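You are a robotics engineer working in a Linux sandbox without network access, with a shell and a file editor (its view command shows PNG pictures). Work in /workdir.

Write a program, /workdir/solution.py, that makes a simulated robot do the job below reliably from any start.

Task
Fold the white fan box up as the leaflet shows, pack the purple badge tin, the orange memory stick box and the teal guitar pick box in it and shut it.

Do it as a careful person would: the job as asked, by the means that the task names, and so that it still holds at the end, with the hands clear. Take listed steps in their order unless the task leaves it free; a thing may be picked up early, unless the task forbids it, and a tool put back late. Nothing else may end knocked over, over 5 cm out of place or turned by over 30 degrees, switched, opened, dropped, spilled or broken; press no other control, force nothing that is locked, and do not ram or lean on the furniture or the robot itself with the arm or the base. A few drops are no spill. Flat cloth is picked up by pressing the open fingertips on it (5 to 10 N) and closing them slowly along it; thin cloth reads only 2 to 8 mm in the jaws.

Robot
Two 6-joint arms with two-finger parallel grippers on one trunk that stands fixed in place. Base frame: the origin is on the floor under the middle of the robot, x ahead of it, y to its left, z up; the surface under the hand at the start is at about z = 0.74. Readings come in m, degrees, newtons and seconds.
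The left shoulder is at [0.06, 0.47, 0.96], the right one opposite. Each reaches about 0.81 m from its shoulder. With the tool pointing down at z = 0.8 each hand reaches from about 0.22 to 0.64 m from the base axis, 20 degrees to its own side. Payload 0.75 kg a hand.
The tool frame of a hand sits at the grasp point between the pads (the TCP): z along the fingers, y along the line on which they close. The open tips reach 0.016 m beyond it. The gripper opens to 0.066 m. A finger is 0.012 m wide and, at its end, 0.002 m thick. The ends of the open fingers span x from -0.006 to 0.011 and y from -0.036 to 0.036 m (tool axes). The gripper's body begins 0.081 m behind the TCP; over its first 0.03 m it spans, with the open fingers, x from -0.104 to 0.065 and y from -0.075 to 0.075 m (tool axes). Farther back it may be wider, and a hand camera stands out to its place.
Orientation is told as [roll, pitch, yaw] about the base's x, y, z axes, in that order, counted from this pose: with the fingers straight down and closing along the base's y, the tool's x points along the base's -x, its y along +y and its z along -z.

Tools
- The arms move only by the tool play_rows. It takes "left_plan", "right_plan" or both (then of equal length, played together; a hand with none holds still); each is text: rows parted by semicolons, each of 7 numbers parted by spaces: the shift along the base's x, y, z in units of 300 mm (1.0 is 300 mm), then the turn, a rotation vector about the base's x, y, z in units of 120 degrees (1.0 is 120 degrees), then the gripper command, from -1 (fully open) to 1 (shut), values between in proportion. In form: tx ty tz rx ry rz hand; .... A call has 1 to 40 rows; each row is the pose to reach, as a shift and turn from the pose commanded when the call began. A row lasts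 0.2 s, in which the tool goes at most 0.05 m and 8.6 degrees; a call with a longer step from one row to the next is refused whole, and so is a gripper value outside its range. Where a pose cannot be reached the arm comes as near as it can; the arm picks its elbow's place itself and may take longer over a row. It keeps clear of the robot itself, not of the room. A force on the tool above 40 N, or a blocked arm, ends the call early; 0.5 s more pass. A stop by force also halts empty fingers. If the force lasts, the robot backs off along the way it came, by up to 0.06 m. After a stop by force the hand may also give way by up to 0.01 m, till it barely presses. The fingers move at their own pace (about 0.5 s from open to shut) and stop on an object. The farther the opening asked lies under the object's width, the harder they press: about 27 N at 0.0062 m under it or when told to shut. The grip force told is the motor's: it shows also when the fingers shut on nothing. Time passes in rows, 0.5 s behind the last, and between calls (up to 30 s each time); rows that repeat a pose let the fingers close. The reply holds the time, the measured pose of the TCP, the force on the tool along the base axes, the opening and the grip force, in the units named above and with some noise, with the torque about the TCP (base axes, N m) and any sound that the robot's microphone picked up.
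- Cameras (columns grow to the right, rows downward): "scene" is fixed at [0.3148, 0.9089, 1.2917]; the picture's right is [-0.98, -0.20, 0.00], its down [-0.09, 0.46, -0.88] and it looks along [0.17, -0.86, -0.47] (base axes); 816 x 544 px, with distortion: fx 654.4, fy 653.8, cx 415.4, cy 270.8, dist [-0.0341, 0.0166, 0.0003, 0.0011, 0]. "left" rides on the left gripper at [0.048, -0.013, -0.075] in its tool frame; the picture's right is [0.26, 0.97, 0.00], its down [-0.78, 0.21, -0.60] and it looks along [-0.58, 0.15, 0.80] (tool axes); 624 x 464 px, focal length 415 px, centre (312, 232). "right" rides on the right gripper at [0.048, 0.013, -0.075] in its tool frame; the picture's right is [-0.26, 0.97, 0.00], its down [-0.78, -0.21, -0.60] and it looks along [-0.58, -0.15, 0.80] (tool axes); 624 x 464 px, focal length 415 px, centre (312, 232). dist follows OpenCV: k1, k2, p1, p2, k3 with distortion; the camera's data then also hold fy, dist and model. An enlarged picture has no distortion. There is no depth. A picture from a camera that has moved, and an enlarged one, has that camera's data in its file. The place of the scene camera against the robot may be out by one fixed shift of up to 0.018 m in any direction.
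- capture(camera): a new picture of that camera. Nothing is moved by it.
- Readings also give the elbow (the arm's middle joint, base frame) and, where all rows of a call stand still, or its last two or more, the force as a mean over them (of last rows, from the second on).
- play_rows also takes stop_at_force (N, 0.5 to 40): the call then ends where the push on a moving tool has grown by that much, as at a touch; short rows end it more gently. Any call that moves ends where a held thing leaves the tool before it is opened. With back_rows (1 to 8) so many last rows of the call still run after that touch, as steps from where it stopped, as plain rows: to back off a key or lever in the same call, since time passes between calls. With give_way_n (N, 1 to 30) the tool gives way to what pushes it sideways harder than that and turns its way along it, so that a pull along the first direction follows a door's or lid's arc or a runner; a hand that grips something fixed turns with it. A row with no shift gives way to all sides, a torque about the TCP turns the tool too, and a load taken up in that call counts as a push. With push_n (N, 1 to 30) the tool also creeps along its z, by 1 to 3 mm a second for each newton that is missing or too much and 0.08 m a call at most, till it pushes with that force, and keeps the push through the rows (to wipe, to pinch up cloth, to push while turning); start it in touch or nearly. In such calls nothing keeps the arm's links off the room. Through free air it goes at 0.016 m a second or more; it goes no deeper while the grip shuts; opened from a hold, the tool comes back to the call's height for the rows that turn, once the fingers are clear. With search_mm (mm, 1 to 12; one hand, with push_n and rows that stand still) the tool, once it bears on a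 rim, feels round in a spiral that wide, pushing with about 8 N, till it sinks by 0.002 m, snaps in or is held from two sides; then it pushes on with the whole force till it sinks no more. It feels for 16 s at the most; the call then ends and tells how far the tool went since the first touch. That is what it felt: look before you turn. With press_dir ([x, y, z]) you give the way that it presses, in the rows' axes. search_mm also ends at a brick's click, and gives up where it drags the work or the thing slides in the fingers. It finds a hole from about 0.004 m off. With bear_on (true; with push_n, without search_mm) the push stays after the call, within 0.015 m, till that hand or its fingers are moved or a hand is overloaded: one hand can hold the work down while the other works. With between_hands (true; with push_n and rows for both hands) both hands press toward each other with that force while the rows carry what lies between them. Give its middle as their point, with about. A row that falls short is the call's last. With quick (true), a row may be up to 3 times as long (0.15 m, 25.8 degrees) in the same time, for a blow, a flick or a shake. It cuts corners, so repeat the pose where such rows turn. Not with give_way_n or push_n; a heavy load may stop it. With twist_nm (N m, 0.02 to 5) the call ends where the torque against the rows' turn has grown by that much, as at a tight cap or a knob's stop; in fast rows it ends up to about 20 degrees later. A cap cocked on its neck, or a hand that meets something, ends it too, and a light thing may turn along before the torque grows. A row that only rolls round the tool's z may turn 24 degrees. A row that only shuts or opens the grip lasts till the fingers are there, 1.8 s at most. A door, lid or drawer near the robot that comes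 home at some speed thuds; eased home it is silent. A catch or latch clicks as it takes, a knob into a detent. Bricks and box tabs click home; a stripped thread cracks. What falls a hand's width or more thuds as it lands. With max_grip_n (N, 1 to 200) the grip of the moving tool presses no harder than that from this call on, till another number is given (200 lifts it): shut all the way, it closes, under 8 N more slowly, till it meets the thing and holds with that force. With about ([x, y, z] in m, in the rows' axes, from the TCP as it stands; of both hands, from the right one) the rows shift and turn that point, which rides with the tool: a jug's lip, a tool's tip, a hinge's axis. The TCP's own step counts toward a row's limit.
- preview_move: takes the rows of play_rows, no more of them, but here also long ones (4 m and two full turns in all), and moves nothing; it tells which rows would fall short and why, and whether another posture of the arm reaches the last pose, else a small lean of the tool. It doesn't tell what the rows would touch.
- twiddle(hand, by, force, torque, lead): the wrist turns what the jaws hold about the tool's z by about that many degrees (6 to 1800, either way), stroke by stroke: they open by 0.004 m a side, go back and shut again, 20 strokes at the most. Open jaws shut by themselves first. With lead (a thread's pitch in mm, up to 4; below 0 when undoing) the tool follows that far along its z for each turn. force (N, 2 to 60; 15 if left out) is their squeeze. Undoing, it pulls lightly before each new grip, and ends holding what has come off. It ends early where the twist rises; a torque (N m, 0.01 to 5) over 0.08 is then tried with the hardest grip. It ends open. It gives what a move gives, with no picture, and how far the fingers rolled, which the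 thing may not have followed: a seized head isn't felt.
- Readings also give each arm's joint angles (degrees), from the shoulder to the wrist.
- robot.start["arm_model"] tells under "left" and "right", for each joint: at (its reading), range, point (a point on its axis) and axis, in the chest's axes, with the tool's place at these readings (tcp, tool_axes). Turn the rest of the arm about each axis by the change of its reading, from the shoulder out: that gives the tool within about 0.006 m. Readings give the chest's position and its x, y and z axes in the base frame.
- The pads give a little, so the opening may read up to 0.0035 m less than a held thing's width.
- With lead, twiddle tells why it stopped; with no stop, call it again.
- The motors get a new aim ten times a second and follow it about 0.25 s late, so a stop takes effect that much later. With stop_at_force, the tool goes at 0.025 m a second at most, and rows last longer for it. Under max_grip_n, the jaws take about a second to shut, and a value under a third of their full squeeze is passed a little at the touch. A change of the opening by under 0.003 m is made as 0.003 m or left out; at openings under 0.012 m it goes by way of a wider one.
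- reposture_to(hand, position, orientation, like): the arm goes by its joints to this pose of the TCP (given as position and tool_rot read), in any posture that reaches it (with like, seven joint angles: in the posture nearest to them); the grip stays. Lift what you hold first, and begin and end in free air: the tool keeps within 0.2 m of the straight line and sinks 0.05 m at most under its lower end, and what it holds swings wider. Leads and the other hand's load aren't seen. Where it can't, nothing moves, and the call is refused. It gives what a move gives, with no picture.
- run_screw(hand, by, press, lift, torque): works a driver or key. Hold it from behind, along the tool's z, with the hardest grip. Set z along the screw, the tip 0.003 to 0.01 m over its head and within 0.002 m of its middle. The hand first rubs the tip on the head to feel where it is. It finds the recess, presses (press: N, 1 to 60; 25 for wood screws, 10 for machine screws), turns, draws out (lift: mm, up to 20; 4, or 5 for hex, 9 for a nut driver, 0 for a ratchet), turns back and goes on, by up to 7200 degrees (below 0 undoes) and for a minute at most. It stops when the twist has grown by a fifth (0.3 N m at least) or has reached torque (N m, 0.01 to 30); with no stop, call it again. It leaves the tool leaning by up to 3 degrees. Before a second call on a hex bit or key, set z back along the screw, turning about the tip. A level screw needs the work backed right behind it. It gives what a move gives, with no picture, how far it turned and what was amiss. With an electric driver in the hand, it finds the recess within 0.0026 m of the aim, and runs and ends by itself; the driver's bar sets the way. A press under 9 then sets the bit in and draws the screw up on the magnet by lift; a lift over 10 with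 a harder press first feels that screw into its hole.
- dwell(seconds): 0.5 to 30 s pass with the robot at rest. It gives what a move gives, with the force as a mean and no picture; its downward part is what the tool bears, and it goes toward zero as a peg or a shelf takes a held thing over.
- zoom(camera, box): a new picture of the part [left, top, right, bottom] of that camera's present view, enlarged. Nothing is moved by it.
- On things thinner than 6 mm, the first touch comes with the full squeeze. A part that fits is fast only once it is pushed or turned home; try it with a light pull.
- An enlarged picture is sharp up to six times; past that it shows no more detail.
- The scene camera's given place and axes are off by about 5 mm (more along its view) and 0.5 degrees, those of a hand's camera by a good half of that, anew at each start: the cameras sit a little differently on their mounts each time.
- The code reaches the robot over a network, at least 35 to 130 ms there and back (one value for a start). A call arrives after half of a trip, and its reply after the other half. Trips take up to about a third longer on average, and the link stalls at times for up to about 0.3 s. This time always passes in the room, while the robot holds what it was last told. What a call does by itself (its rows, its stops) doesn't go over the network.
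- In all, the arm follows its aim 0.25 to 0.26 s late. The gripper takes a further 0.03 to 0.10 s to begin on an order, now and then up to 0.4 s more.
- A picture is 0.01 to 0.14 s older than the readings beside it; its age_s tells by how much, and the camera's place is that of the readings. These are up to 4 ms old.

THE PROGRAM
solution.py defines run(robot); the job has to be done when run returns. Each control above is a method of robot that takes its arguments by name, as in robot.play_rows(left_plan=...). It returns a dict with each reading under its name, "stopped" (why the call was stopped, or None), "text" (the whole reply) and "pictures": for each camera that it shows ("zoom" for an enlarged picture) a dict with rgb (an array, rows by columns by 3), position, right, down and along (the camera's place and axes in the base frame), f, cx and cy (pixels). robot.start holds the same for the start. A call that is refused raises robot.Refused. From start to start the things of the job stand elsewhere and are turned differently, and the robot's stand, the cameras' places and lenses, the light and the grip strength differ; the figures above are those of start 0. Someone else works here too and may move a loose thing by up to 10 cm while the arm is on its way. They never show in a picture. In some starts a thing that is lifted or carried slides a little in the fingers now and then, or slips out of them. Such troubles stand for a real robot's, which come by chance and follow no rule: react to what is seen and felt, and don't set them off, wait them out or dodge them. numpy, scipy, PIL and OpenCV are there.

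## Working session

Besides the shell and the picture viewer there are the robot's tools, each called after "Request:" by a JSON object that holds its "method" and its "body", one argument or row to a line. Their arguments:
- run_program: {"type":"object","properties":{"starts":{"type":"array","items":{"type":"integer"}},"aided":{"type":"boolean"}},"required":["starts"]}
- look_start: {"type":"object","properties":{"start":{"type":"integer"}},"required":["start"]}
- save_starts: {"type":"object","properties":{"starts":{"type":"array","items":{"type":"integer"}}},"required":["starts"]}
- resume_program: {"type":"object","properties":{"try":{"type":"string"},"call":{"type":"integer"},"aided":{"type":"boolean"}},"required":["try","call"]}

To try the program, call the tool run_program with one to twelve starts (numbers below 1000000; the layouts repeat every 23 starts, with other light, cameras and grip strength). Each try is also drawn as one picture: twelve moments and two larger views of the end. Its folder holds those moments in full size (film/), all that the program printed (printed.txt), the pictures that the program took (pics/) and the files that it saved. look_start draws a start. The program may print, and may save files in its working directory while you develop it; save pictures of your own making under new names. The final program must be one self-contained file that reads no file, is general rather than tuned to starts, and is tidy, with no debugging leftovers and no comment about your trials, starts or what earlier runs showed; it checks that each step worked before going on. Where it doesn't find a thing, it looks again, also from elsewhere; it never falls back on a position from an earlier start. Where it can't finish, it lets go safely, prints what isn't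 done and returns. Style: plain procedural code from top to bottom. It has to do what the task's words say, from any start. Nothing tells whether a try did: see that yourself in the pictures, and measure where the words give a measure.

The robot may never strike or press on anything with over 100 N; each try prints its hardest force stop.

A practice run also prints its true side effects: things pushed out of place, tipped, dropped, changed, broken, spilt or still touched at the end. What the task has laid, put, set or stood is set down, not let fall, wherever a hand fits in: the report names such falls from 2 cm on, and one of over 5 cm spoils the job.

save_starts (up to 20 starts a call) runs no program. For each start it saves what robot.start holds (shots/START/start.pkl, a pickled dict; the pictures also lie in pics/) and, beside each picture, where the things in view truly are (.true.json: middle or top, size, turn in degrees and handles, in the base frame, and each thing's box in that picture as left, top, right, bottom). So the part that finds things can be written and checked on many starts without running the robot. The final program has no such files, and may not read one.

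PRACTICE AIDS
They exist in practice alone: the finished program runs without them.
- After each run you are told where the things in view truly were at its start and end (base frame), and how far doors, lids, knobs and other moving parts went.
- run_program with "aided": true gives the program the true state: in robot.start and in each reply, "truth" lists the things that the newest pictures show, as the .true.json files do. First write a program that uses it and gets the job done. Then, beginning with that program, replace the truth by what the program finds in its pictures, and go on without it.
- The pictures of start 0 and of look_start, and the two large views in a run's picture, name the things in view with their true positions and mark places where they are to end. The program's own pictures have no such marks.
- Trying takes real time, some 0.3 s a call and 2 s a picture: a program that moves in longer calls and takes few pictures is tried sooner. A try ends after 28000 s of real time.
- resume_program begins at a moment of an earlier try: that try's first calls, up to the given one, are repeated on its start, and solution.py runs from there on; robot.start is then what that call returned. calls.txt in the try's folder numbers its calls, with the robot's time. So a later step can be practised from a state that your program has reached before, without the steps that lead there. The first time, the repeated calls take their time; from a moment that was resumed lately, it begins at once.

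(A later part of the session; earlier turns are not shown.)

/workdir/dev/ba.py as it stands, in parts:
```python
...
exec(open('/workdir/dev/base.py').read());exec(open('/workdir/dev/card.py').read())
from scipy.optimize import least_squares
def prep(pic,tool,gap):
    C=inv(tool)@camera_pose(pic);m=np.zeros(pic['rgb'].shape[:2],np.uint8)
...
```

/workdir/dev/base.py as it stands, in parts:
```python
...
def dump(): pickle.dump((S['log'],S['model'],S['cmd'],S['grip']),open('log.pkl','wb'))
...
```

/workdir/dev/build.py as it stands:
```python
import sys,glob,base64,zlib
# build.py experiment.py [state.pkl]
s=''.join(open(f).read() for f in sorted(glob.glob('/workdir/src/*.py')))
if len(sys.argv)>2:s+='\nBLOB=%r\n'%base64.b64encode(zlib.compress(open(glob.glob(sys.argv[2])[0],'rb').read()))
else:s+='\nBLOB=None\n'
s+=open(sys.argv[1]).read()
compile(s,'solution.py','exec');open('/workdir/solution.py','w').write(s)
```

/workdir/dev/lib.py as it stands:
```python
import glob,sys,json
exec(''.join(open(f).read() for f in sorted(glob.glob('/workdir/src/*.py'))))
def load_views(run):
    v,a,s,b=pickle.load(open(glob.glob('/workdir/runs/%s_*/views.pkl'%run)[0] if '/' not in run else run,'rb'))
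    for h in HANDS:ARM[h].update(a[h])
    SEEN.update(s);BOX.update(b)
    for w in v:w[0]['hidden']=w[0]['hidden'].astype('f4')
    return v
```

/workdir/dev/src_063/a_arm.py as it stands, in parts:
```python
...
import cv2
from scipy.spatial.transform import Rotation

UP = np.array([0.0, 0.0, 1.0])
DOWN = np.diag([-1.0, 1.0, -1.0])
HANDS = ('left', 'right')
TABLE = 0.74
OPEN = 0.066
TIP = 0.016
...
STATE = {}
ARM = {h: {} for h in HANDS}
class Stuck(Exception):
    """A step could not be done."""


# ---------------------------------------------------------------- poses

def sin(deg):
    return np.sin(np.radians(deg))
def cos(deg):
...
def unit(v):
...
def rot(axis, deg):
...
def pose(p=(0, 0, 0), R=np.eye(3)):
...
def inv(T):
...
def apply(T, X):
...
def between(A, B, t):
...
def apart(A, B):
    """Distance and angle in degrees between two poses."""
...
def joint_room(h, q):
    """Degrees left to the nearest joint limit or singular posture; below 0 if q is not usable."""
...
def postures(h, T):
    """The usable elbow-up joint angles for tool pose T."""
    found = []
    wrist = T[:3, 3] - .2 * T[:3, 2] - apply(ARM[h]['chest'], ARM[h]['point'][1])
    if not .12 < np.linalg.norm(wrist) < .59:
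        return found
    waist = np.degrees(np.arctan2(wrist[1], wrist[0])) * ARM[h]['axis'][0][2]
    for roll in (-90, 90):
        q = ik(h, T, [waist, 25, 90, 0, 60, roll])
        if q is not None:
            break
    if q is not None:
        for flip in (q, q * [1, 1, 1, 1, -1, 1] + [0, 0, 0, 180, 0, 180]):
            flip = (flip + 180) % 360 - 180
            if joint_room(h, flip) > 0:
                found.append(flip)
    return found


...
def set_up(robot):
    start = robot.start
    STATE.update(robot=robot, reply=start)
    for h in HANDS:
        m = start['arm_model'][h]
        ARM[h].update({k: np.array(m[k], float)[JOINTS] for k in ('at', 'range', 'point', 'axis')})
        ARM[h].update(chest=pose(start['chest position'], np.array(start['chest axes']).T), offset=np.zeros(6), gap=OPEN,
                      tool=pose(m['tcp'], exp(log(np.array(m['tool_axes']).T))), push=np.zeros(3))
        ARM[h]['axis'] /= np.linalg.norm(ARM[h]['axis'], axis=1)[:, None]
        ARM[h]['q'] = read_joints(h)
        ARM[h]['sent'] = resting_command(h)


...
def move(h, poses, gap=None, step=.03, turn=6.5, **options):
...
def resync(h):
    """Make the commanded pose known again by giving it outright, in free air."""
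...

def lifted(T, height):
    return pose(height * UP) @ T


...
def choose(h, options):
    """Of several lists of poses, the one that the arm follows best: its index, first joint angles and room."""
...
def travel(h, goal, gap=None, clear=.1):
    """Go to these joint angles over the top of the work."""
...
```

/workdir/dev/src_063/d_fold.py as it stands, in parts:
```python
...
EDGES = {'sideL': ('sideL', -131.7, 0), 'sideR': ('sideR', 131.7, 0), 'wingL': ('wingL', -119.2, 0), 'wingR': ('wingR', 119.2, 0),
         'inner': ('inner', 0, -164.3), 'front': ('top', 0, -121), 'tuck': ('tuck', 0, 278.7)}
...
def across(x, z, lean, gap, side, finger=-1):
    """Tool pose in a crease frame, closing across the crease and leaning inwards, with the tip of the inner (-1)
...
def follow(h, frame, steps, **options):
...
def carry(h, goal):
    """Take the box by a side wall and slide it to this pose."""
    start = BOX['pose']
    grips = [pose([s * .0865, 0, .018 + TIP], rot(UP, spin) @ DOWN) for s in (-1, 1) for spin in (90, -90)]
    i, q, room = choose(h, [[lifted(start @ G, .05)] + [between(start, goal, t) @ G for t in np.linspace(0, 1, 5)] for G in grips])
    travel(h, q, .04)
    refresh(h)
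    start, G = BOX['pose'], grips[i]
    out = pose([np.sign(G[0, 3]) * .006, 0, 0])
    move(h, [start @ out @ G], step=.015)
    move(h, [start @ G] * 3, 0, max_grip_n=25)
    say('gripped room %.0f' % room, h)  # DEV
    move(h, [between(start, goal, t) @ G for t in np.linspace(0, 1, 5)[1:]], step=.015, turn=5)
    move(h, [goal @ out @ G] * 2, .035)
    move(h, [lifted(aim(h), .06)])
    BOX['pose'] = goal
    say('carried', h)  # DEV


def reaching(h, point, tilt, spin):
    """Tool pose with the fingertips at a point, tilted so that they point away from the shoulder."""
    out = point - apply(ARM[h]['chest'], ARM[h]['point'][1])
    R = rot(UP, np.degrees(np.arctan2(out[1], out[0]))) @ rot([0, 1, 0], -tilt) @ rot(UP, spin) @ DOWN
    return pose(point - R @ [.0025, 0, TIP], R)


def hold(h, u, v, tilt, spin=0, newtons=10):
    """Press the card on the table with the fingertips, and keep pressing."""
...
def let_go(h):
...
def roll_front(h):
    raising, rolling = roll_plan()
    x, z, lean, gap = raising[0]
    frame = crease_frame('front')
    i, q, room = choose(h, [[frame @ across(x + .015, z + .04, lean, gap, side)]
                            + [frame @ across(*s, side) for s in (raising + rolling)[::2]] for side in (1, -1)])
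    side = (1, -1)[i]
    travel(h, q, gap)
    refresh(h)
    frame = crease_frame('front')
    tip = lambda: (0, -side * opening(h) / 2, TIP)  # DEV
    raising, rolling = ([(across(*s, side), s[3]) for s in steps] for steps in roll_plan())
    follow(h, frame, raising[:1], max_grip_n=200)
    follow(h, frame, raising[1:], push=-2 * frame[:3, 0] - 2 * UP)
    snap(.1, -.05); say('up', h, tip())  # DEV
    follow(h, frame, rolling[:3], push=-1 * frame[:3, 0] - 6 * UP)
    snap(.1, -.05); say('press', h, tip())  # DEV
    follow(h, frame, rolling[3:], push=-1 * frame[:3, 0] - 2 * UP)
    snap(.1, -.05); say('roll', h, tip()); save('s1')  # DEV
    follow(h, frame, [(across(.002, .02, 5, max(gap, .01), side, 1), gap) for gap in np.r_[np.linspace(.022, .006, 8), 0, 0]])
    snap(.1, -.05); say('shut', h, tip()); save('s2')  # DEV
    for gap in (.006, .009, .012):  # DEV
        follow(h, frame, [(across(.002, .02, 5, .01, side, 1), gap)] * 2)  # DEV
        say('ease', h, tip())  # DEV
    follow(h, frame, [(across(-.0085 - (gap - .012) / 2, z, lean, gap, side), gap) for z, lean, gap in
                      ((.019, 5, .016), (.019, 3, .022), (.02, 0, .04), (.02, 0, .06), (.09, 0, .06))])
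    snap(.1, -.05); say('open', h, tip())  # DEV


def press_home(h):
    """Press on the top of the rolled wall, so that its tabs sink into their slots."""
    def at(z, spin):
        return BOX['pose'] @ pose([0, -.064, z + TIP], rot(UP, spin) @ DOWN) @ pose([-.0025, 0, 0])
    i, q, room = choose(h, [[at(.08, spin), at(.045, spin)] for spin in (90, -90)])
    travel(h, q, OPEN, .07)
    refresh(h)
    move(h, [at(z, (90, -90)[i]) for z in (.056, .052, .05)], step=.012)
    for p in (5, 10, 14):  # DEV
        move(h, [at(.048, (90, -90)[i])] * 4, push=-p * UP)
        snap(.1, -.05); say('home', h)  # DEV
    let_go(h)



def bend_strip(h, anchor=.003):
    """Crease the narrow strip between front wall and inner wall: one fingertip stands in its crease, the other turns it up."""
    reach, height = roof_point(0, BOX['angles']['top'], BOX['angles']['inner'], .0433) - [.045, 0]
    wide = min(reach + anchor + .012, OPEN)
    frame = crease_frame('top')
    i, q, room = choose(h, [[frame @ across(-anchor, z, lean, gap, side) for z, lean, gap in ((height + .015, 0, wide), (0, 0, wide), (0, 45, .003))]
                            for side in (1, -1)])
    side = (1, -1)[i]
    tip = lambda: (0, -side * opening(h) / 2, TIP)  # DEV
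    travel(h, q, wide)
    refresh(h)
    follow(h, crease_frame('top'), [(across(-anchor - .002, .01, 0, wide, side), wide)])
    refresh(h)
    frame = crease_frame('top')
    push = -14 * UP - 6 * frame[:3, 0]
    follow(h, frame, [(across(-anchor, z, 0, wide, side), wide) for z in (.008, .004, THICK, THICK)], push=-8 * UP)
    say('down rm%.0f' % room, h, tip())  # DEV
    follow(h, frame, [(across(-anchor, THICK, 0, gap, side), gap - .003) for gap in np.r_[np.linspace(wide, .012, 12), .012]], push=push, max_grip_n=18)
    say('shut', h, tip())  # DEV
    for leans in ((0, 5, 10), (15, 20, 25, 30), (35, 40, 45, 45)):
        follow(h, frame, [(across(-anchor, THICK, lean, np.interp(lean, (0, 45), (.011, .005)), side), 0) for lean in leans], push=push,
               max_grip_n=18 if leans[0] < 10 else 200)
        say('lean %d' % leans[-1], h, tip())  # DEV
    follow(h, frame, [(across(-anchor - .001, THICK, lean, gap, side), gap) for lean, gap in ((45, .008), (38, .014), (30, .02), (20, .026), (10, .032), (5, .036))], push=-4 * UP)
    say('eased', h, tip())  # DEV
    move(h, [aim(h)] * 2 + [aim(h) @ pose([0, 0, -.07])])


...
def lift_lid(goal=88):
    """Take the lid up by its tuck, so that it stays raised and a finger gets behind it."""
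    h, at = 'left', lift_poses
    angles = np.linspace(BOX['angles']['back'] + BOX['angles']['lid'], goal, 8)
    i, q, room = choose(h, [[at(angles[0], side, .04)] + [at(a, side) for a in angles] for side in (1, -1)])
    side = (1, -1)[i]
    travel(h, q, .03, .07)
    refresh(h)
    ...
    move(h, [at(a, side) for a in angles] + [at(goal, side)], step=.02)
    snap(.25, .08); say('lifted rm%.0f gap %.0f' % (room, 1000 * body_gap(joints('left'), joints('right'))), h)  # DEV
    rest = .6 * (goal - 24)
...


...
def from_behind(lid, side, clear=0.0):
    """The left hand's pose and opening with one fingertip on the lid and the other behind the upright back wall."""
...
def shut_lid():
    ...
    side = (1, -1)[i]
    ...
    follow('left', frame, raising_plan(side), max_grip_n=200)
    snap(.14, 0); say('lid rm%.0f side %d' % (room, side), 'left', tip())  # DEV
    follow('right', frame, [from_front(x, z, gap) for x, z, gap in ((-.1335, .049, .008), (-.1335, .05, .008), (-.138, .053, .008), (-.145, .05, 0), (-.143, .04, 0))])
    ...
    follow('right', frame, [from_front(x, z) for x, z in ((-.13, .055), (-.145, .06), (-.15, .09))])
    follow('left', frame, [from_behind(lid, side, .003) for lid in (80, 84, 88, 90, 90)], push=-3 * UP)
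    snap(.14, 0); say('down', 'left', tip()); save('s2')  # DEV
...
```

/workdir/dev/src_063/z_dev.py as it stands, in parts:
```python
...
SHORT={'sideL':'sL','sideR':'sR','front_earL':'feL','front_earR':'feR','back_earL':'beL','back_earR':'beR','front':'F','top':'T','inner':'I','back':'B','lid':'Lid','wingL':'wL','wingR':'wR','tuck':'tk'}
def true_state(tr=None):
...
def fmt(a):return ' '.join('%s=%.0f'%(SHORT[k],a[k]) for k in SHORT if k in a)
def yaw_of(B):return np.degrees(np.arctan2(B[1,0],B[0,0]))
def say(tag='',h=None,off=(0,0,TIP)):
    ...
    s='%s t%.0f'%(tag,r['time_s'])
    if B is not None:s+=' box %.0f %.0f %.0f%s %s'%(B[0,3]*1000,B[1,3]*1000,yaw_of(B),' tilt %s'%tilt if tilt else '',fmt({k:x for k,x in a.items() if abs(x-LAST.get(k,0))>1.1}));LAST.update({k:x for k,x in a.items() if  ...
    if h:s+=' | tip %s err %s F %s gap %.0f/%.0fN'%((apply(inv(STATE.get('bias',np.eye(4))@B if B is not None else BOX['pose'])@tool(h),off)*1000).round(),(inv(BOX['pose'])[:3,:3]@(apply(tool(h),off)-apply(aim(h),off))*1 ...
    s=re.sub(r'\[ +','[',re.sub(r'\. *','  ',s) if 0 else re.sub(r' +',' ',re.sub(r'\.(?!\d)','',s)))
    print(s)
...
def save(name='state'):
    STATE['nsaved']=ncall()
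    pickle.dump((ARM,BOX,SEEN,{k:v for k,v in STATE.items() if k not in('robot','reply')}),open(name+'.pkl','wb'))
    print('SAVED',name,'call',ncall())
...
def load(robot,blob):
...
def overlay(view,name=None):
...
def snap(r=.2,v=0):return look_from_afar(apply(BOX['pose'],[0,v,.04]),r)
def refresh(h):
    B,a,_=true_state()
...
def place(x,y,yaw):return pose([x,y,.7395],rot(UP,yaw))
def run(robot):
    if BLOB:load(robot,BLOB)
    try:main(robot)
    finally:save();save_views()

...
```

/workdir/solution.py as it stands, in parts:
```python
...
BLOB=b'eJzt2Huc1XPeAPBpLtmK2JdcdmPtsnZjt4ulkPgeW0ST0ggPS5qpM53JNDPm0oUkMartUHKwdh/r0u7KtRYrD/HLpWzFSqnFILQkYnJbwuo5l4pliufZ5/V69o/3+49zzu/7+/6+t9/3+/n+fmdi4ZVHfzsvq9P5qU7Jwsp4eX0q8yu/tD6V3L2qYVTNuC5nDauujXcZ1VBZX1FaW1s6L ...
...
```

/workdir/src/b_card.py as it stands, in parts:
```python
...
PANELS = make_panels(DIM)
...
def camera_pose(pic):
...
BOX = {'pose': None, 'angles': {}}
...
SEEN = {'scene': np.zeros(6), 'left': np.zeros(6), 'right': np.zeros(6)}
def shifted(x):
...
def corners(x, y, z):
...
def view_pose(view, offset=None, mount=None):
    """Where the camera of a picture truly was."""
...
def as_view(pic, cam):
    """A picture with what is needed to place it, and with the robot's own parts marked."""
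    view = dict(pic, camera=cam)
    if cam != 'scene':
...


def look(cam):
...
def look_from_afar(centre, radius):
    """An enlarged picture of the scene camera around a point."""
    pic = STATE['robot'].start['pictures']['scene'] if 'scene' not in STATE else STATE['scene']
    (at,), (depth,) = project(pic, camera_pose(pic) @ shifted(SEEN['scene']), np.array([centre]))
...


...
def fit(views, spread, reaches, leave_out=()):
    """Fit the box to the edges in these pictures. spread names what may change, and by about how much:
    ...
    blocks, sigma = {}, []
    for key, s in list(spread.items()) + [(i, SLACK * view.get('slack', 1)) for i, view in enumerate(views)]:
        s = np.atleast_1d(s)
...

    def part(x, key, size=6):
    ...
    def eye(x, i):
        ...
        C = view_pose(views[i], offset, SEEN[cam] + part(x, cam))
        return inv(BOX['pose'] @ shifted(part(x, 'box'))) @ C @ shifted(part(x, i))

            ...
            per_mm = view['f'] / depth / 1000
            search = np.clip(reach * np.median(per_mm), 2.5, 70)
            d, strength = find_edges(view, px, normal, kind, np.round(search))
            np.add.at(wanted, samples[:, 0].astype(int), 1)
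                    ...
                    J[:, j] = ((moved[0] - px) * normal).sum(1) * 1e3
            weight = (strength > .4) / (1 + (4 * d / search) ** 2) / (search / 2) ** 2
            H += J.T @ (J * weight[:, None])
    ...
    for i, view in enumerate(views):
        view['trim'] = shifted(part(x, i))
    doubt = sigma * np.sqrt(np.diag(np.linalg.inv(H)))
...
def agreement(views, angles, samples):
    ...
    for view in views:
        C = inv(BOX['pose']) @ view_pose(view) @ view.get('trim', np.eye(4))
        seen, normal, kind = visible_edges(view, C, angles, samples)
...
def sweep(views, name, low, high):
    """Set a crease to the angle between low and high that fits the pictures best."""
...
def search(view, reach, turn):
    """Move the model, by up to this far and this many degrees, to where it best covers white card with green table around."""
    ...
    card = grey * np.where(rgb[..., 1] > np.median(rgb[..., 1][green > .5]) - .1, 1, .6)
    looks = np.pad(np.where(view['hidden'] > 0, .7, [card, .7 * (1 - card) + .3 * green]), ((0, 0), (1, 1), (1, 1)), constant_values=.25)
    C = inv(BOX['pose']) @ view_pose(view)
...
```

```bash
cd /workdir && python3 - <<'E'
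s=open('src/b_card.py').read()
s=s.replace("((0, 0), (1, 1), (1, 1)), constant_values=.25)","((0, 0), (1, 1), (1, 1)), constant_values=.7)")
s=s.replace("@ C @ shifted(part(x, i))","@ C @ views[i]['trim'] @ shifted(part(x, i))").replace("view['trim'] = shifted(part(x, i))","view['trim'] = view['trim'] @ shifted(part(x, i))")
s=s.replace("view.get('trim', np.eye(4))","view['trim']").replace("view = dict(pic, camera=cam)","view = dict(pic, camera=cam, trim=np.eye(4), slack=1)").replace("view.get('slack', 1)","view['slack']")
s=s.replace("pic = STATE['robot'].start['pictures']['scene'] if 'scene' not in STATE else STATE['scene']","pic = STATE['scene']")
open('src/b_card.py','w').write(s)
s=open('src/a_arm.py').read()
s=s.replace("STATE.update(robot=robot, reply=start)","STATE.update(robot=robot, reply=start, scene=start['pictures']['scene'])")
s=s.replace("from scipy.spatial.transform","from scipy.optimize import least_squares\nfrom scipy.spatial.transform")
s=s.replace('''    """A step could not be done."""
''','''    """A step could not be done."""


class Moved(Exception):
    """A thing is not where it was last seen."""
''')
s=s.replace('''def lifted(T, height):''','''def shoulder(h):
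    return apply(ARM[h]['chest'], ARM[h]['point'][1])


def heading(v):
    return np.degrees(np.arctan2(v[1], v[0]))


def lifted(T, height):''')
s=s.replace("wrist = T[:3, 3] - .2 * T[:3, 2] - apply(ARM[h]['chest'], ARM[h]['point'][1])","wrist = T[:3, 3] - .2 * T[:3, 2] - shoulder(h)")
s=s.replace("waist = np.degrees(np.arctan2(wrist[1], wrist[0])) *","waist = heading(wrist) *")
open('src/a_arm.py','w').write(s)
open('src/c_cal.py','w').write('''# ---------------------------------------------------------------- looking

ON_TABLE = np.array([1, 1, .01, .002, .002, 6])
JOINT_DOUBT = [.8, .8, .8, 2.5, 1.5, 2.0]
MOUNT_DOUBT = [.003] * 3 + [.005] * 3


def place(x, y, yaw):
    return pose([x, y, TABLE - .0005], rot(UP, yaw))


def park(h):
    travel(h, postures(h, pose([.3, .35 if h == 'left' else -.35, 1.05], DOWN))[0], OPEN)


def viewing_posture(h, target, distance, tilt, towards, spin):
    """Joint angles with which the hand's camera looks at a point from this far, tilted towards a heading."""
    R = rot([-sin(towards), cos(towards), 0], -tilt) @ rot(UP, spin) @ DOWN
    ray = unit([-.45, .1 if h == 'left' else -.1, .9])
    T = pose(target - R @ (np.array([.048, 0, -.075]) + ray * distance), R)
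    if T[2, 3] < TABLE + .09 or (R @ ray)[2] > -.6:
        return None
    return next((q for q in postures(h, T) if q[4] > 0 and abs(q[3]) < 80 and joint_room(h, q) > 5), None)


def overview(h, target, distance=.27, aside=0):
    """A picture of the hand's camera from above a point, taken with its wrist turned as little as possible, or by aside."""
    for tilt in (0, 15, 30, 45):
        options = [viewing_posture(h, target, distance, tilt, heading(target - shoulder(h)), spin) for spin in range(0, 360, 15)]
        options = [q for q in options if q is not None]
        if options:
            travel(h, min(options, key=lambda q: np.abs(q - ARM[h]['q'] - [0, 0, 0, 0, 0, aside]).sum()), OPEN)
            return look(h)
    raise Stuck('the %s camera gets no view' % h)


def find_blank():
    """Search the table for the flat blank: with the scene camera, and failing that with the left hand's."""
    for spot in (None, (.42, .2), (.42, .4), (.42, 0)):
        BOX.update(pose=place(*(spot or (.42, .2)), 0), angles=dict.fromkeys(PANELS, 0.0))
        view = look_from_afar(BOX['pose'][:3, 3], .55) if spot is None else overview('left', BOX['pose'][:3, 3], .42)
        view['slack'] = 12
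        score = search(view, .27, 180)
        share = fit([view], {'box': ON_TABLE * .01}, (20, 14, 10, 6, 4, 2, 1.5))['share']
        print('blank', spot, score, share)  # DEV
        if score > .76 and share > .6:
            return
    raise Stuck('the flat box was not found')


def calibration_postures(h, area, count):
    """Very different postures in which the hand's camera sees this stretch of the blank."""
    rng = np.random.default_rng(1)
    options = [viewing_posture(h, apply(BOX['pose'], [rng.uniform(-.06, .06), rng.uniform(*area), 0]), rng.uniform(.22, .36),
                               rng.uniform(0, 45), rng.uniform(0, 360), rng.uniform(0, 360)) for _ in range(600)]
    options = [q for q in options if q is not None]
    if len(options) < count:
        raise Stuck('the %s camera gets no view' % h)
    chosen = [min(options, key=lambda q: np.abs(q - ARM[h]['q']).sum())]
    while len(chosen) < count:
        chosen.append(max(options, key=lambda q: min(np.linalg.norm((q - c) * [2, 1, 1, 1.5, 1.5, .7]) for c in chosen)))
    return chosen


def calibrate(h, area, count=8):
    """Look at the card from several postures and work out the arm's joint offsets and its camera's place."""
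    chosen, believed, views, eyes = calibration_postures(h, area, count), BOX['pose'], [], []
    while chosen:
        travel(h, chosen.pop(int(np.argmin([np.abs(q - ARM[h]['q']).max() for q in chosen]))), OPEN, .08)
        view = look(h)
        alone = dict(view, slack=12)
        search(view, .09, 12)
        share = fit([alone], {'box': ON_TABLE * .01}, (16, 10, 6, 4, 2, 1.5))['share']
        print('%.2f' % share, end=' ')  # DEV
        if share > .6:
            views.append(view)
            eyes.append(inv(BOX['pose']) @ view_pose(view) @ alone['trim'])
        BOX['pose'] = believed
    if len(views) < count - 3:
        raise Moved
    marks = corners((-.05, .05), area, (0,))
    sigma = np.r_[JOINT_DOUBT, ON_TABLE * .04]

    def misses(x):
        box = believed @ shifted(x[6:] * sigma[6:])
        return np.r_[x, np.ravel([apply(inv(view_pose(view, ARM[h]['offset'] + x[:6] * sigma[:6])) @ box, marks) - apply(inv(eye), marks)
                                  for view, eye in zip(views, eyes)]) / .004]
    x = least_squares(misses, np.zeros(12), loss='soft_l1').x * sigma
    BOX['pose'] = believed @ shifted(x[6:])
    ARM[h].update(offset=ARM[h]['offset'] + x[:6], q=ARM[h]['q'] + x[:6])
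    r = fit(views, {'box': ON_TABLE * .004, h + ' joints': JOINT_DOUBT, h: MOUNT_DOUBT}, (10, 7, 5, 3, 2, 1.5, 1, 1))
    print(h, '%.2f' % r['share'], x[:6], ARM[h]['offset'], r['doubt'][h + ' joints'], SEEN[h] * 1000); say('cal')  # DEV
    if r['share'] < .6:
        raise Moved


def calibrate_scene():
    """Work out how the scene camera sits, from the blank whose place is known."""
    known = BOX['pose']
    view = look_from_afar(apply(known, [0, .05, 0]), .32)
    search(view, .07, 4)
    SEEN['scene'] = np.r_[camera_pose(view)[:3, :3].T @ (known[:3, 3] - BOX['pose'][:3, 3]), 0, 0, 0]
    BOX['pose'] = known
    r = fit([view], {'scene': [.03] * 3 + [.01] * 3}, (20, 14, 10, 6, 4, 2, 1.5, 1))
    print('scene %.2f' % r['share'], SEEN['scene'] * 1000)  # DEV


def survey(guesses=(), u=0.0, v=0.0, h='left'):
    """Look at the box around u, v with a hand's camera and the scene camera, and bring the model up to date.
    guesses lists the creases that may have changed, each with its least and greatest angle."""
    names, before = [name for name, _, _ in guesses], BOX['pose']
    for attempt in range(4):
        target = apply(BOX['pose'], [u, v, .02])
        views = [dict(overview(h, target, .27 + .05 * attempt, 70 * (attempt > 1)), slack=2),
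                 dict(look_from_afar(target, .24 + .1 * (attempt > 0)), slack=5)]
        if attempt:
            search(views[1 if attempt == 1 else 0], .14, 48)
        first = fit(views, {'box': ON_TABLE * .008}, (14, 10, 6, 4, 2.5, 1.5), names)['share']
        if first > .5:
            break
        print('LOST %.2f' % first)  # DEV
        BOX['pose'] = before
    else:
        raise Stuck('the box was lost from sight')
    scores = [sweep(views, *guess) for guess in guesses]
    spread = {name: 3 if name in names else 1 for name, angle in BOX['angles'].items() if angle or name in names}
    r = fit(views, {'box': ON_TABLE * .002, **spread}, (3, 2, 1.5, 1))
    compare('  sv %.2f %.2f %s' % (first, r['share'], np.round(scores)), names)  # DEV
    return views


def refresh(h):
    """Take the box's place from the hand's camera, close up."""
    before = BOX['pose']
    r = fit([look(h)], {'box': ON_TABLE * .004}, (8, 5, 3, 2, 1))
    print('r%.2f/%.0f' % (r['share'], 1000 * apart(before, BOX['pose'])[0]), end=' ')  # DEV
    if r['share'] < .3 and sum(r['wanted'].values()) > 25:
        BOX['pose'] = before
        raise Moved
''')
s=open('src/z_dev.py').read()
i=s.index('def refresh(h):');j=s.index('def run(robot):')
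s=s[:i]+'''def compare(tag,names=()):
    B,a,tilt=true_state();s=tag+' '+fmt({k:BOX['angles'][k] for k in names})
    if B is not None:
        e=inv(B)@BOX['pose'];s+=' |pe %.0f %.0f %.1f'%(e[0,3]*1000,e[1,3]*1000,yaw_of(e))
        bad={k:x for k,x in a.items() if abs(x-BOX['angles'][k])>2.5}
        if bad:s+=' TRUE '+' '.join('%s=%.0f(%.0f)'%(SHORT[k],x,BOX['angles'][k]) for k,x in bad.items())
    print(s)
'''+s[j:]
s=s.replace("if B is not None:s+=' box","if B is not None and not h:s+=' box").replace("inv(STATE.get('bias',np.eye(4))@B if B is not None else BOX['pose'])","inv(BOX['pose'])")
s=s.replace("    if h:s+=","    if h:s+=' '+fmt({k:x for k,x in a.items() if abs(x-BOX['angles'].get(k,0))>4})\n    if h:s+=")
s=s.replace("pickle.dump((ARM,BOX,SEEN,{k:v","STATE['scene']={**STATE['scene'],'rgb':np.zeros(STATE['scene']['rgb'].shape,'u1')}\n    pickle.dump((ARM,BOX,SEEN,{k:v")
s=s.replace("    if BLOB:load(robot,BLOB)\n","    if BLOB:load(robot,BLOB)\n    else:set_up(robot)\n")
open('src/z_dev.py','w').write(s)
s=open('src/d_fold.py').read()
s=s.replace("""    out = point - apply(ARM[h]['chest'], ARM[h]['point'][1])
    R = rot(UP, np.degrees(np.arctan2(out[1], out[0]))) @""","""    R = rot(UP, heading(point - shoulder(h))) @""")
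i=s.index("    snap(.1, -.05); say('up', h, tip())");j=s.index("def bend_strip")
s=s[:i]+'''    follow(h, frame, rolling[:3], push=-1 * frame[:3, 0] - 6 * UP)
    follow(h, frame, rolling[3:], push=-1 * frame[:3, 0] - 2 * UP)
    say('roll rm%.0f' % room, h, tip())  # DEV
    follow(h, frame, [(across(.002, .02, 5, max(gap, .01), side, 1), gap) for gap in np.r_[np.linspace(.022, .006, 8), 0, 0]])
    say('shut', h, tip())  # DEV
    for lean in (8, 11, 14, 17, 20, 23):
        follow(h, frame, [(across(-.0085, .018, lean, .011, side), 0)] * 2, push=-8 * UP)
        if 'click' in STATE['reply']['text']:
            break
    say('twist %d' % lean, h, tip())  # DEV
    follow(h, frame, [(across(-.0085 - (gap - .012) / 2, z, a, gap, side), gap) for z, a, gap in
                      ((.018, lean + 4, .014), (.018, lean + 2, .018), (.019, 12, .024), (.02, 0, .04), (.02, 0, .06), (.09, 0, .06))])


def press_home(h):
    """Press on the top of the rolled wall, so that its tabs sink into their slots."""
    def at(z, spin):
        return BOX['pose'] @ pose([0, -.064, z + TIP], rot(UP, spin) @ DOWN) @ pose([-.0025, 0, 0])
    i, q, room = choose(h, [[at(.08, spin), at(.045, spin)] for spin in (90, -90)])
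    travel(h, q, OPEN, .07)
    refresh(h)
    move(h, [at(z, (90, -90)[i]) for z in (.056, .052, .05)], step=.012)
    for newtons in (6, 13):
        move(h, [at(.048, (90, -90)[i])] * 4, push=-newtons * UP)
    say('home', h)  # DEV
    let_go(h)


'''+s[j:]
import re
s=re.sub(r"    say\('(down rm|shut', h, tip\(\)\)  # DEV\n    for leans|eased).*\n" ,lambda m:m[0] if 'for leans' in m[0] else '',s)
s=s.replace("        say('lean %d' % leans[-1], h, tip())  # DEV\n","    say('strip rm%.0f' % room, h, tip())  # DEV\n")
s=s.replace("""    say('shut', h, tip())  # DEV
    for leans""","    for leans")
s=s.replace("""    say('gripped room %.0f' % room, h)  # DEV\n""","").replace("say('carried', h)","say('carried rm%.0f' % room, h)")
i=s.index("    follow('left', frame, [from_behind(lid, side, .003) for lid in (80")
s=s[:i]+'''    follow('left', frame, [from_behind(lid, side, .003) for lid in (80, 84, 87, 88, 88)], push=-2 * UP)
    say('down', 'left', tip())  # DEV
    follow('left', frame, [from_behind(88, side, .004)] * 2 + [(pose([.01, 0, z]) @ from_behind(88, side)[0], .062) for z in (.01, .07)])
'''
s=s.replace("snap(.14, 0); ","").replace("snap(.25, .08); ","").replace("; save('s1')","")
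open('src/d_fold.py','w').write(s)
open('src/f_job.py','w').write('''# ---------------------------------------------------------------- the job

FOR_SIDES, FOR_FRONT, FOR_WINGS, FOR_LID = (.41, .343, -110), (.40, .39, 170), (.35, .365, -110), (.385, .185, -18)


def angle(*names):
    return sum(BOX['angles'][name] for name in names)


def do(step, *args, **options):
    """Do a step; if the box turns out to lie elsewhere, find it and begin the step again."""
    for _ in range(3):
        try:
            return step(*args, **options)
        except Moved:
            print('MOVED')  # DEV
            survey()
    raise Stuck('the box keeps moving')


def bring(step, station):
    """Slide or carry the box to where the next folds are made."""
    goal = place(*station)
    for _ in range(6):
        distance, turn = apart(BOX['pose'], goal)
        if distance < .014 and turn < 5:
            return
        do(step, 'left', between(BOX['pose'], goal, min(1, 100 / max(turn, 1))))
        survey(searching=step is slide)
        say('brought')  # DEV
    raise Stuck('the box does not move')


def keep_hold():
    """See that the right hand holds the lid down on the table."""
    if ARM['right'].get('lost') or not ARM['right']['push'].any():
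        let_go('right')
        hold('right', 0, .255, 35, 90)


def stand_up(name, enough, least, along=0.0):
    """Pinch a side wall or a wing again and again, until it stays upright."""
    u = EDGES[name][1] / 2000
    for _ in range(9):
        before = angle(name)
        if before > enough:
            break
        do(pinch, 'left', name, 165 if along == 0 else 170, along, 42 if before > 50 and along == 0 else 38)
        survey([(name, before - 5, min(before + 55, 105))], u, along)
    if angle(name) < least:
        raise Stuck('a side wall or a wing does not stay up')


def raise_sides():
    bring(slide, FOR_SIDES)
    for name in ('sideL', 'sideR'):
        stand_up(name, 83, 77)


def fold_ears():
    bring(carry, FOR_FRONT)
    calibrate('right', (.1, .24), 7)
    survey([(name, -25, 15) for name in PANELS if 'ear' in name])
    for name in ('back_earL', 'back_earR', 'front_earL', 'front_earR'):
        for _ in range(3):
            if angle(name) > 74:
                break
            keep_hold()
            do(fold_ear, 'left', name, 165)
            survey([(name, angle(name) - 5, 100)], *np.sign(PANELS[name][3][0]) * .04)
        if angle(name) < 68:
            raise Stuck('an ear does not stay in')


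def crease_front():
    """Bend the three creases of the front wall beforehand, so that it rolls over where it should."""
    for _ in range(6):
        if angle('top', 'inner') > 52:
            break
        keep_hold()
        do(pinch, 'left', 'inner', 106, most=40)
        survey([('inner', angle('inner') - 5, 70)], v=-.1)
        BOX['angles'].update(top=.22 * angle('top', 'inner'), inner=.78 * angle('top', 'inner'))
    for _ in range(2):
        keep_hold()
        do(bend_strip, 'left')
        survey([('top', angle('top') - 5, 60)], v=-.1)
    for _ in range(5):
        if angle('front') > 33:
            break
        keep_hold()
        do(pinch, 'left', 'front', 76)
        survey([('front', angle('front') - 5, 60)], v=-.08)
''')
s=open('src/c_cal.py').read()
s=s.replace("v=0.0, h='left'):","v=0.0, h='left', searching=False):").replace("        if attempt:\n            search(views[1 if attempt == 1 else 0], .14, 48)","        if attempt or searching:\n            search(views[attempt < 2], .14, 48)").replace(".24 + .1 * (attempt > 0))",".34 if attempt or searching else .24)")
open('src/c_cal.py','w').write(s)
E
cat > dev/m1.py <<'E'
def main(robot):
    for h in HANDS:resync(h)
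    for h in HANDS:park(h)
    find_blank();say('found');compare('')
    calibrate('left',(-.08,.12));park('left');calibrate_scene();compare('');save('s0')
    raise_sides();say('sides');save('s1')
    fold_ears();say('ears');save('s2')
    crease_front();say('front');save('s3')
    keep_hold();roll_front('left');say('rolled')
E
python3 dev/build.py dev/m1.py
```

```text
(no output)
```

Request:
{"method": "run_program", "body": {
  "starts": [0],
  "aided": true
}}

```text
start 0: the program crashed; ended at 54 s after 22 calls; force stops 0; side effects: none; picture: runs/064_start0/film.png
truly, at the start (base frame, m): white fan box middle [0.459, 0.238, 0.741], turned -75.0 degrees; purple badge tin middle [0.434, -0.022, 0.758], turned -180.0 degrees; white fan box inside top [0.46, 0.238, 0.743], turned -75.0 degrees; orange memory stick box middle [0.399, -0.094, 0.757], turned 161.0 degrees; teal guitar pick box middle [0.397, -0.174, 0.757], turned 177.0 degrees; brown goods board middle [0.408, -0.096, 0.744], turned 168.0 degrees; white fan box inner wall middle [0.32, 0.201, 0.741], turned to 0.0 degrees (shut 90.0, open 0.0); white fan box wall top middle [0.345, 0.208, 0.741], turned to -0.0 degrees (shut 90.0, open 0.0); white fan box right front ear middle [0.395, 0.108, 0.741], turned to -0.0 degrees (shut 90.0, open 0.0); white fan box front wall middle [0.37, 0.214, 0.741], turned to -0.0 degrees (shut 90.0, open 0.0); white fan box right side middle [0.486, 0.132, 0.741], turned to 0.0 degrees (shut 90.0, open 0.0); white fan box left front ear middle [0.34, 0.319, 0.741], turned to -0.0 degrees (shut 90.0, open 0.0); white fan box left side middle [0.431, 0.343, 0.741], turned to 0.0 degrees (shut 90.0, open 0.0); white fan box right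 back ear middle [0.574, 0.156, 0.741], turned to 0.0 degrees (shut 90.0, open 0.0); white fan box back wall middle [0.547, 0.261, 0.741], turned to -0.0 degrees (shut 90.0, open 0.0); white fan box left back ear middle [0.519, 0.366, 0.741], turned to 0.0 degrees (shut 90.0, open 0.0)
truly, at the end (base frame, m): white fan box middle [0.459, 0.238, 0.741], turned -75.0 degrees; purple badge tin middle [0.434, -0.022, 0.758], turned -180.0 degrees; white fan box inside top [0.46, 0.238, 0.743], turned -75.0 degrees; orange memory stick box middle [0.399, -0.094, 0.757], turned 161.0 degrees; teal guitar pick box middle [0.397, -0.174, 0.757], turned 177.0 degrees; white fan box inner wall middle [0.32, 0.201, 0.741], turned to 0.0 degrees (shut 90.0, open 0.0); white fan box wall top middle [0.345, 0.208, 0.741], turned to -0.0 degrees (shut 90.0, open 0.0); white fan box right front ear middle [0.395, 0.108, 0.741], turned to -0.0 degrees (shut 90.0, open 0.0); white fan box front wall middle [0.37, 0.214, 0.741], turned to -0.0 degrees (shut 90.0, open 0.0); white fan box right side middle [0.486, 0.132, 0.741], turned to 0.0 degrees (shut 90.0, open 0.0); white fan box left front ear middle [0.34, 0.319, 0.741], turned to -0.0 degrees (shut 90.0, open 0.0); white fan box left side middle [0.431, 0.343, 0.741], turned to 0.0 degrees (shut 90.0, open 0.0); white fan box right back ear middle [0.574, 0.156, 0.741], turned to 0.0 degrees (shut 90.0, open 0.0); white fan box back wall middle [0.547, 0.261, 0.741], turned to -0.0 degrees (shut 90.0, open 0.0); brown goods board middle [0.408, -0.096, 0.744], turned 168.0 degrees; white fan box left back ear middle [0.519, 0.366, 0.741], turned to 0.0 degrees (shut 90.0, open 0.0)
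truly, parts that move: white fan box inner wall turns from 90 (shut) to 0 (open) degrees: 0 at the start, 0 to 0 on the way, 0 at the end; white fan box wall top turns from 90 (shut) to 0 (open) degrees: -0 at the start, -0 to -0 on the way, -0 at the end; white fan box right front ear turns from 90 (shut) to 0 (open) degrees: -0 at the start, -0 to -0 on the way, -0 at the end; white fan box front wall turns from 90 (shut) to 0 (open) degrees: -0 at the start, -0 to -0 on the way, -0 at the end; white fan box right side turns from 90 (shut) to 0 (open) degrees: 0 at the start, 0 to 0 on the way, 0 at the end; white fan box left front ear turns from 90 (shut) to 0 (open) degrees: -0 at the start, -0 to -0 on the way, -0 at the end; white fan box left side turns from 90 (shut) to 0 (open) degrees: 0 at the start, 0 to 0 on the way, 0 at the end; white fan box right back ear turns from 90 (shut) to 0 (open) degrees: 0 at the start, 0 to 0 on the way, 0 at the end
blank None 0.8435763585003252 0.8536585365853658
found t6 box 459 238 -75 
  |pe 14 2 0.7
0.92 0.69 0.38 0.09 0.91 0.13 0.42 0.75 SAVED state call 22
Traceback (most recent call last):
  File "solution.py", line 1442, in run
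    try:main(robot)
        ~~~~^^^^^^^
  File "solution.py", line 1463, in main
    calibrate('left',(-.08,.12));park('left');calibrate_scene();compare('');save('s0')
    ~~~~~~~~~^^^^^^^^^^^^^^^^^^^
  File "solution.py", line 847, in calibrate
    raise Moved
<run_path>.Moved
```

```bash
cd /workdir; cut -c1-200 runs/064*/printed.txt | head -40
```

```text
blank None 0.8435763585003252 0.8536585365853658
found t6 box 459 238 -75 
  |pe 14 2 0.7
0.92 0.69 0.38 0.09 0.91 0.13 0.42 0.75 SAVED state call 22
Traceback (most recent call last):
  File "solution.py", line 1442, in run
    try:main(robot)
        ~~~~^^^^^^^
  File "solution.py", line 1463, in main
    calibrate('left',(-.08,.12));park('left');calibrate_scene();compare('');save('s0')
    ~~~~~~~~~^^^^^^^^^^^^^^^^^^^
  File "solution.py", line 847, in calibrate
    raise Moved
<run_path>.Moved
```

```bash
cd /workdir && cat > dev/t.py <<'E'
exec(open('dev/lib.py').read())
V=load_views('064');ims=[]
for w,a,b,t in V[1:]:
    BOX['pose']=b;sc=search(w,.09,12);e=inv(b)@BOX['pose'];print('%.2f'%sc,(e[:2,3]*1000).round(),yaw_of(e).round())
    ims.append(cv2.resize(overlay(w),None,fx=.72,fy=.72))
cv2.imwrite('dev/v.png',np.vstack([np.hstack(ims[:4]),np.hstack(ims[4:8])]))
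E
python3 dev/t.py
```

```text
0.83 [-20. -10.] 0.0
0.79 [-10. -20.] 0.0
0.80 [40. -0.] 12.0
0.77 [ 10. -60.] 12.0
0.80 [-30. -10.] 4.0
0.77 [ 10. -40.] -12.0
0.79 [-20. -40.] 8.0
0.83 [-30. -20.] 4.0
```

View /workdir/dev/v.png

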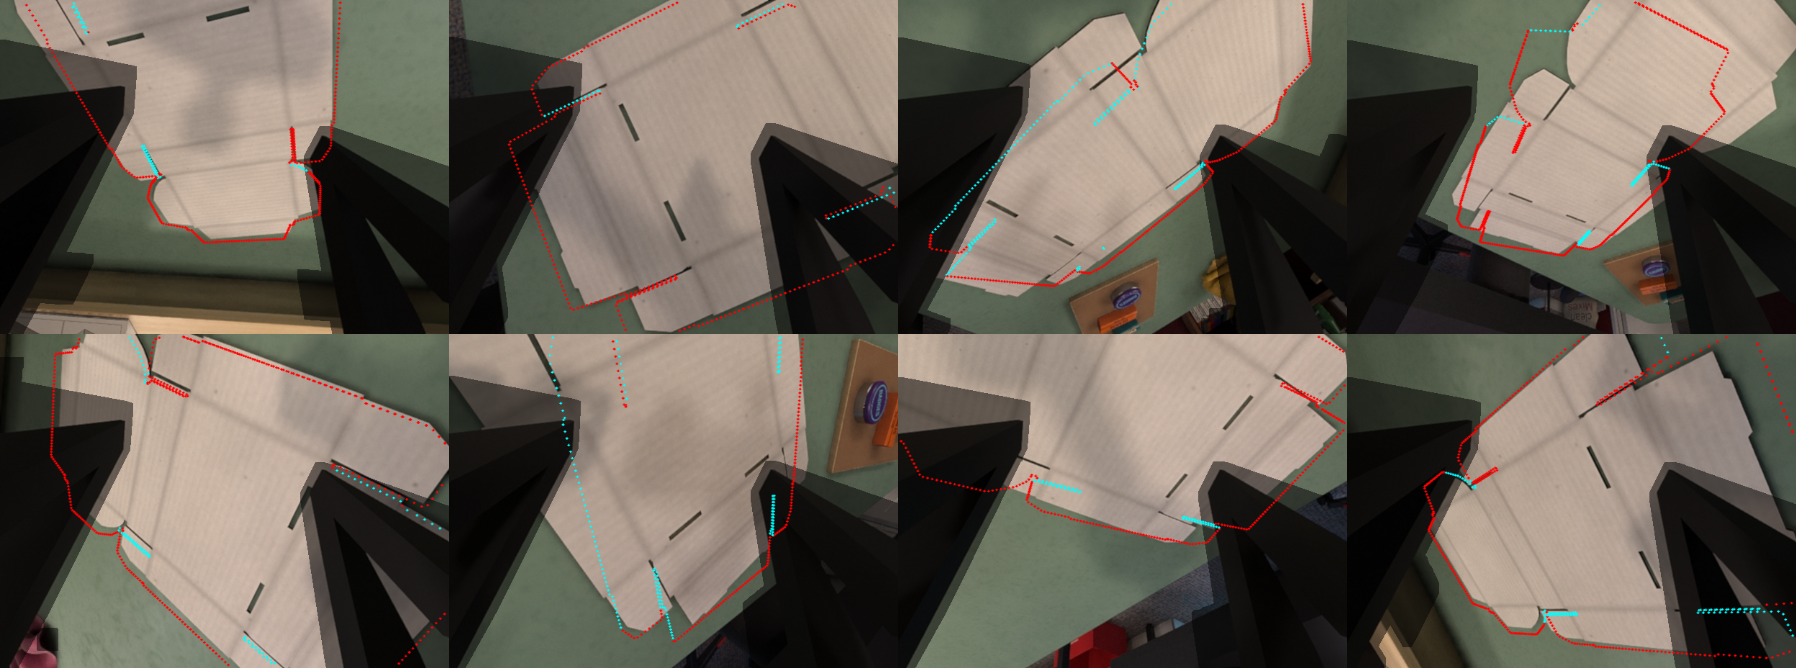

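```bash
cd /workdir && sed -i "s/np.clip(reach \* np.median(per_mm), 2.5, 70)/np.clip(reach * np.median(per_mm), 2.5, 130)/; s/search = np.clip(reach/span = np.clip(reach/; s/np.round(search))/np.round(span))/; s|(4 \* d / search) \*\* 2) / (search / 2)|(4 * d / span) ** 2) / (span / 2)|" src/b_card.py && cat > dev/t.py <<'E'
exec(open('dev/lib.py').read())
import time
V=load_views('064');b=V[1][2];views=[w[0] for w in V[1:]];h='left';rng=np.random.default_rng(0)
for i in range(8):
    ARM[h]['offset']=rng.normal(size=6)*JOINT_DOUBT*1.5*(i>0);SEEN[h]=np.zeros(6);BOX['pose']=b@pose(np.r_[rng.normal(size=2)*.02,0]*(i>0));o=ARM[h]['offset'];t=time.time()
    for w in views:w['trim']=np.eye(4)
    r=fit(views, {'box': ON_TABLE * .02, h + ' joints': np.array(JOINT_DOUBT)*1.5}, (70,60,50,40,30,22,16,12,8))
    for w in views:w['trim']=np.eye(4)
    r=fit(views, {'box': ON_TABLE * .004, h + ' joints': JOINT_DOUBT, h: MOUNT_DOUBT}, (8,5,3,2,1.5,1,1))
    e=inv(true_state(V[1][3])[0])@BOX['pose'];print(o.round(1),'%.2f'%r['share'],ARM[h]['offset'],(SEEN[h]*1000).round(1),(e[:2,3]*1000).round(),'%.1fs'%(time.time()-t))
E
python3 dev/t.py
```

```text
[ 0. -0.  0.  0. -0.  0.] 0.82 [ 0.37  0.12 -0.04 -2.21 -1.1  -1.74] [ 0.5 -2.3  1.2  1.2  1.1  0.8] [-2.  6.] 3.6s
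[-0.8 -1.5 -0.7  0.2 -5.2 -0.7] 0.82 [-0.46  0.11 -0.03 -2.21 -1.1  -1.74] [ 0.5 -2.3  1.2  1.2  1.1  0.8] [-6. 10.] 3.3s
[-0.7 -0.4  0.5  3.9 -0.3  4.1] 0.82 [-0.48  0.11 -0.04 -2.21 -1.1  -1.74] [ 0.5 -2.3  1.2  1.2  1.1  0.8] [-6. 11.] 4.1s
[ 1.1  0.1 -0.9 -3.5 -1.   0.7] 0.82 [ 0.97  0.12 -0.05 -2.21 -1.09 -1.74] [ 0.5 -2.3  1.2  1.2  1.1  0.8] [2. 2.] 3.6s
[-0.2  0.6  0.3  1.3 -1.5 -0.4] 0.82 [-0.01  0.12 -0.04 -2.21 -1.09 -1.74] [ 0.5 -2.3  1.2  1.2  1.1  0.8] [-4.  8.] 3.3s
[-1.5  1.8  1.6  2.9  0.6 -0.9] 0.25 [-1.22  0.37  1.72 -0.49 -4.36  2.2 ] [ 1.6  3.6  4.2  3.5 -4.3 -3.2] [16. 25.] 3.1s
[ 2.2  1.6  0.4 -4.5 -0.   2. ] 0.82 [ 1.53  0.12 -0.05 -2.21 -1.09 -1.74] [ 0.5 -2.3  1.2  1.3  1.1  0.9] [ 5. -1.] 3.3s
[ 0.5  0.8 -1.4 -2.5 -1.  -3.5] 0.82 [ 1.49  0.12 -0.05 -2.21 -1.09 -1.74] [ 0.5 -2.3  1.2  1.2  1.1  0.8] [ 5. -1.] 3.3s
```

```bash
cd /workdir && python3 - <<'E'
s=open('src/c_cal.py').read()
i=s.index("def calibrate(h, area");j=s.index("def calibrate_scene")
s=s[:i]+'''def calibrate(h, area, count=8):
    """Look at the card from several postures and work out the arm's joint offsets and its camera's place.
    The left arm's first joint is taken as true; the right arm is fitted to the box as the left has seen it."""
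    chosen, believed, views = calibration_postures(h, area, count), BOX['pose'], []
    while chosen:
        travel(h, chosen.pop(int(np.argmin([np.abs(q - ARM[h]['q']).max() for q in chosen]))), OPEN, .08)
        views.append(look(h))
    doubt = np.array([.01 if h == 'left' else 1.5, .8, .8, 2.5, 1.5, 2])
    rng = np.random.default_rng(0)
    for attempt in range(12):
        offset = rng.normal(size=6) * doubt * (attempt > 0)
        ARM[h].update(q=ARM[h]['q'] - ARM[h]['offset'] + offset, offset=offset)
        SEEN[h], BOX['pose'] = np.zeros(6), believed
        fit([dict(view) for view in views], {'box': ON_TABLE * (.02 if h == 'left' else .001), h + ' joints': 1.5 * doubt},
            (70, 60, 50, 40, 30, 22, 16, 12, 8))
        r = fit([dict(view) for view in views], {'box': ON_TABLE * .003, h + ' joints': doubt, h: MOUNT_DOUBT}, (8, 5, 3, 2, 1.5, 1, 1))
        print(h, '%.2f' % r['share'], ARM[h]['offset'], r['doubt'][h + ' joints'], SEEN[h] * 1000)  # DEV
        if r['share'] > .62:
            return
    BOX['pose'] = believed
    raise Moved


'''+s[j:]
s=s.replace("JOINT_DOUBT = [.8, .8, .8, 2.5, 1.5, 2.0]\n","")
open('src/c_cal.py','w').write(s)
s=open('src/a_arm.py').read().replace("from scipy.optimize import least_squares\n","");open('src/a_arm.py','w').write(s)
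E
python3 dev/build.py dev/m1.py
```

```text
(no output)
```

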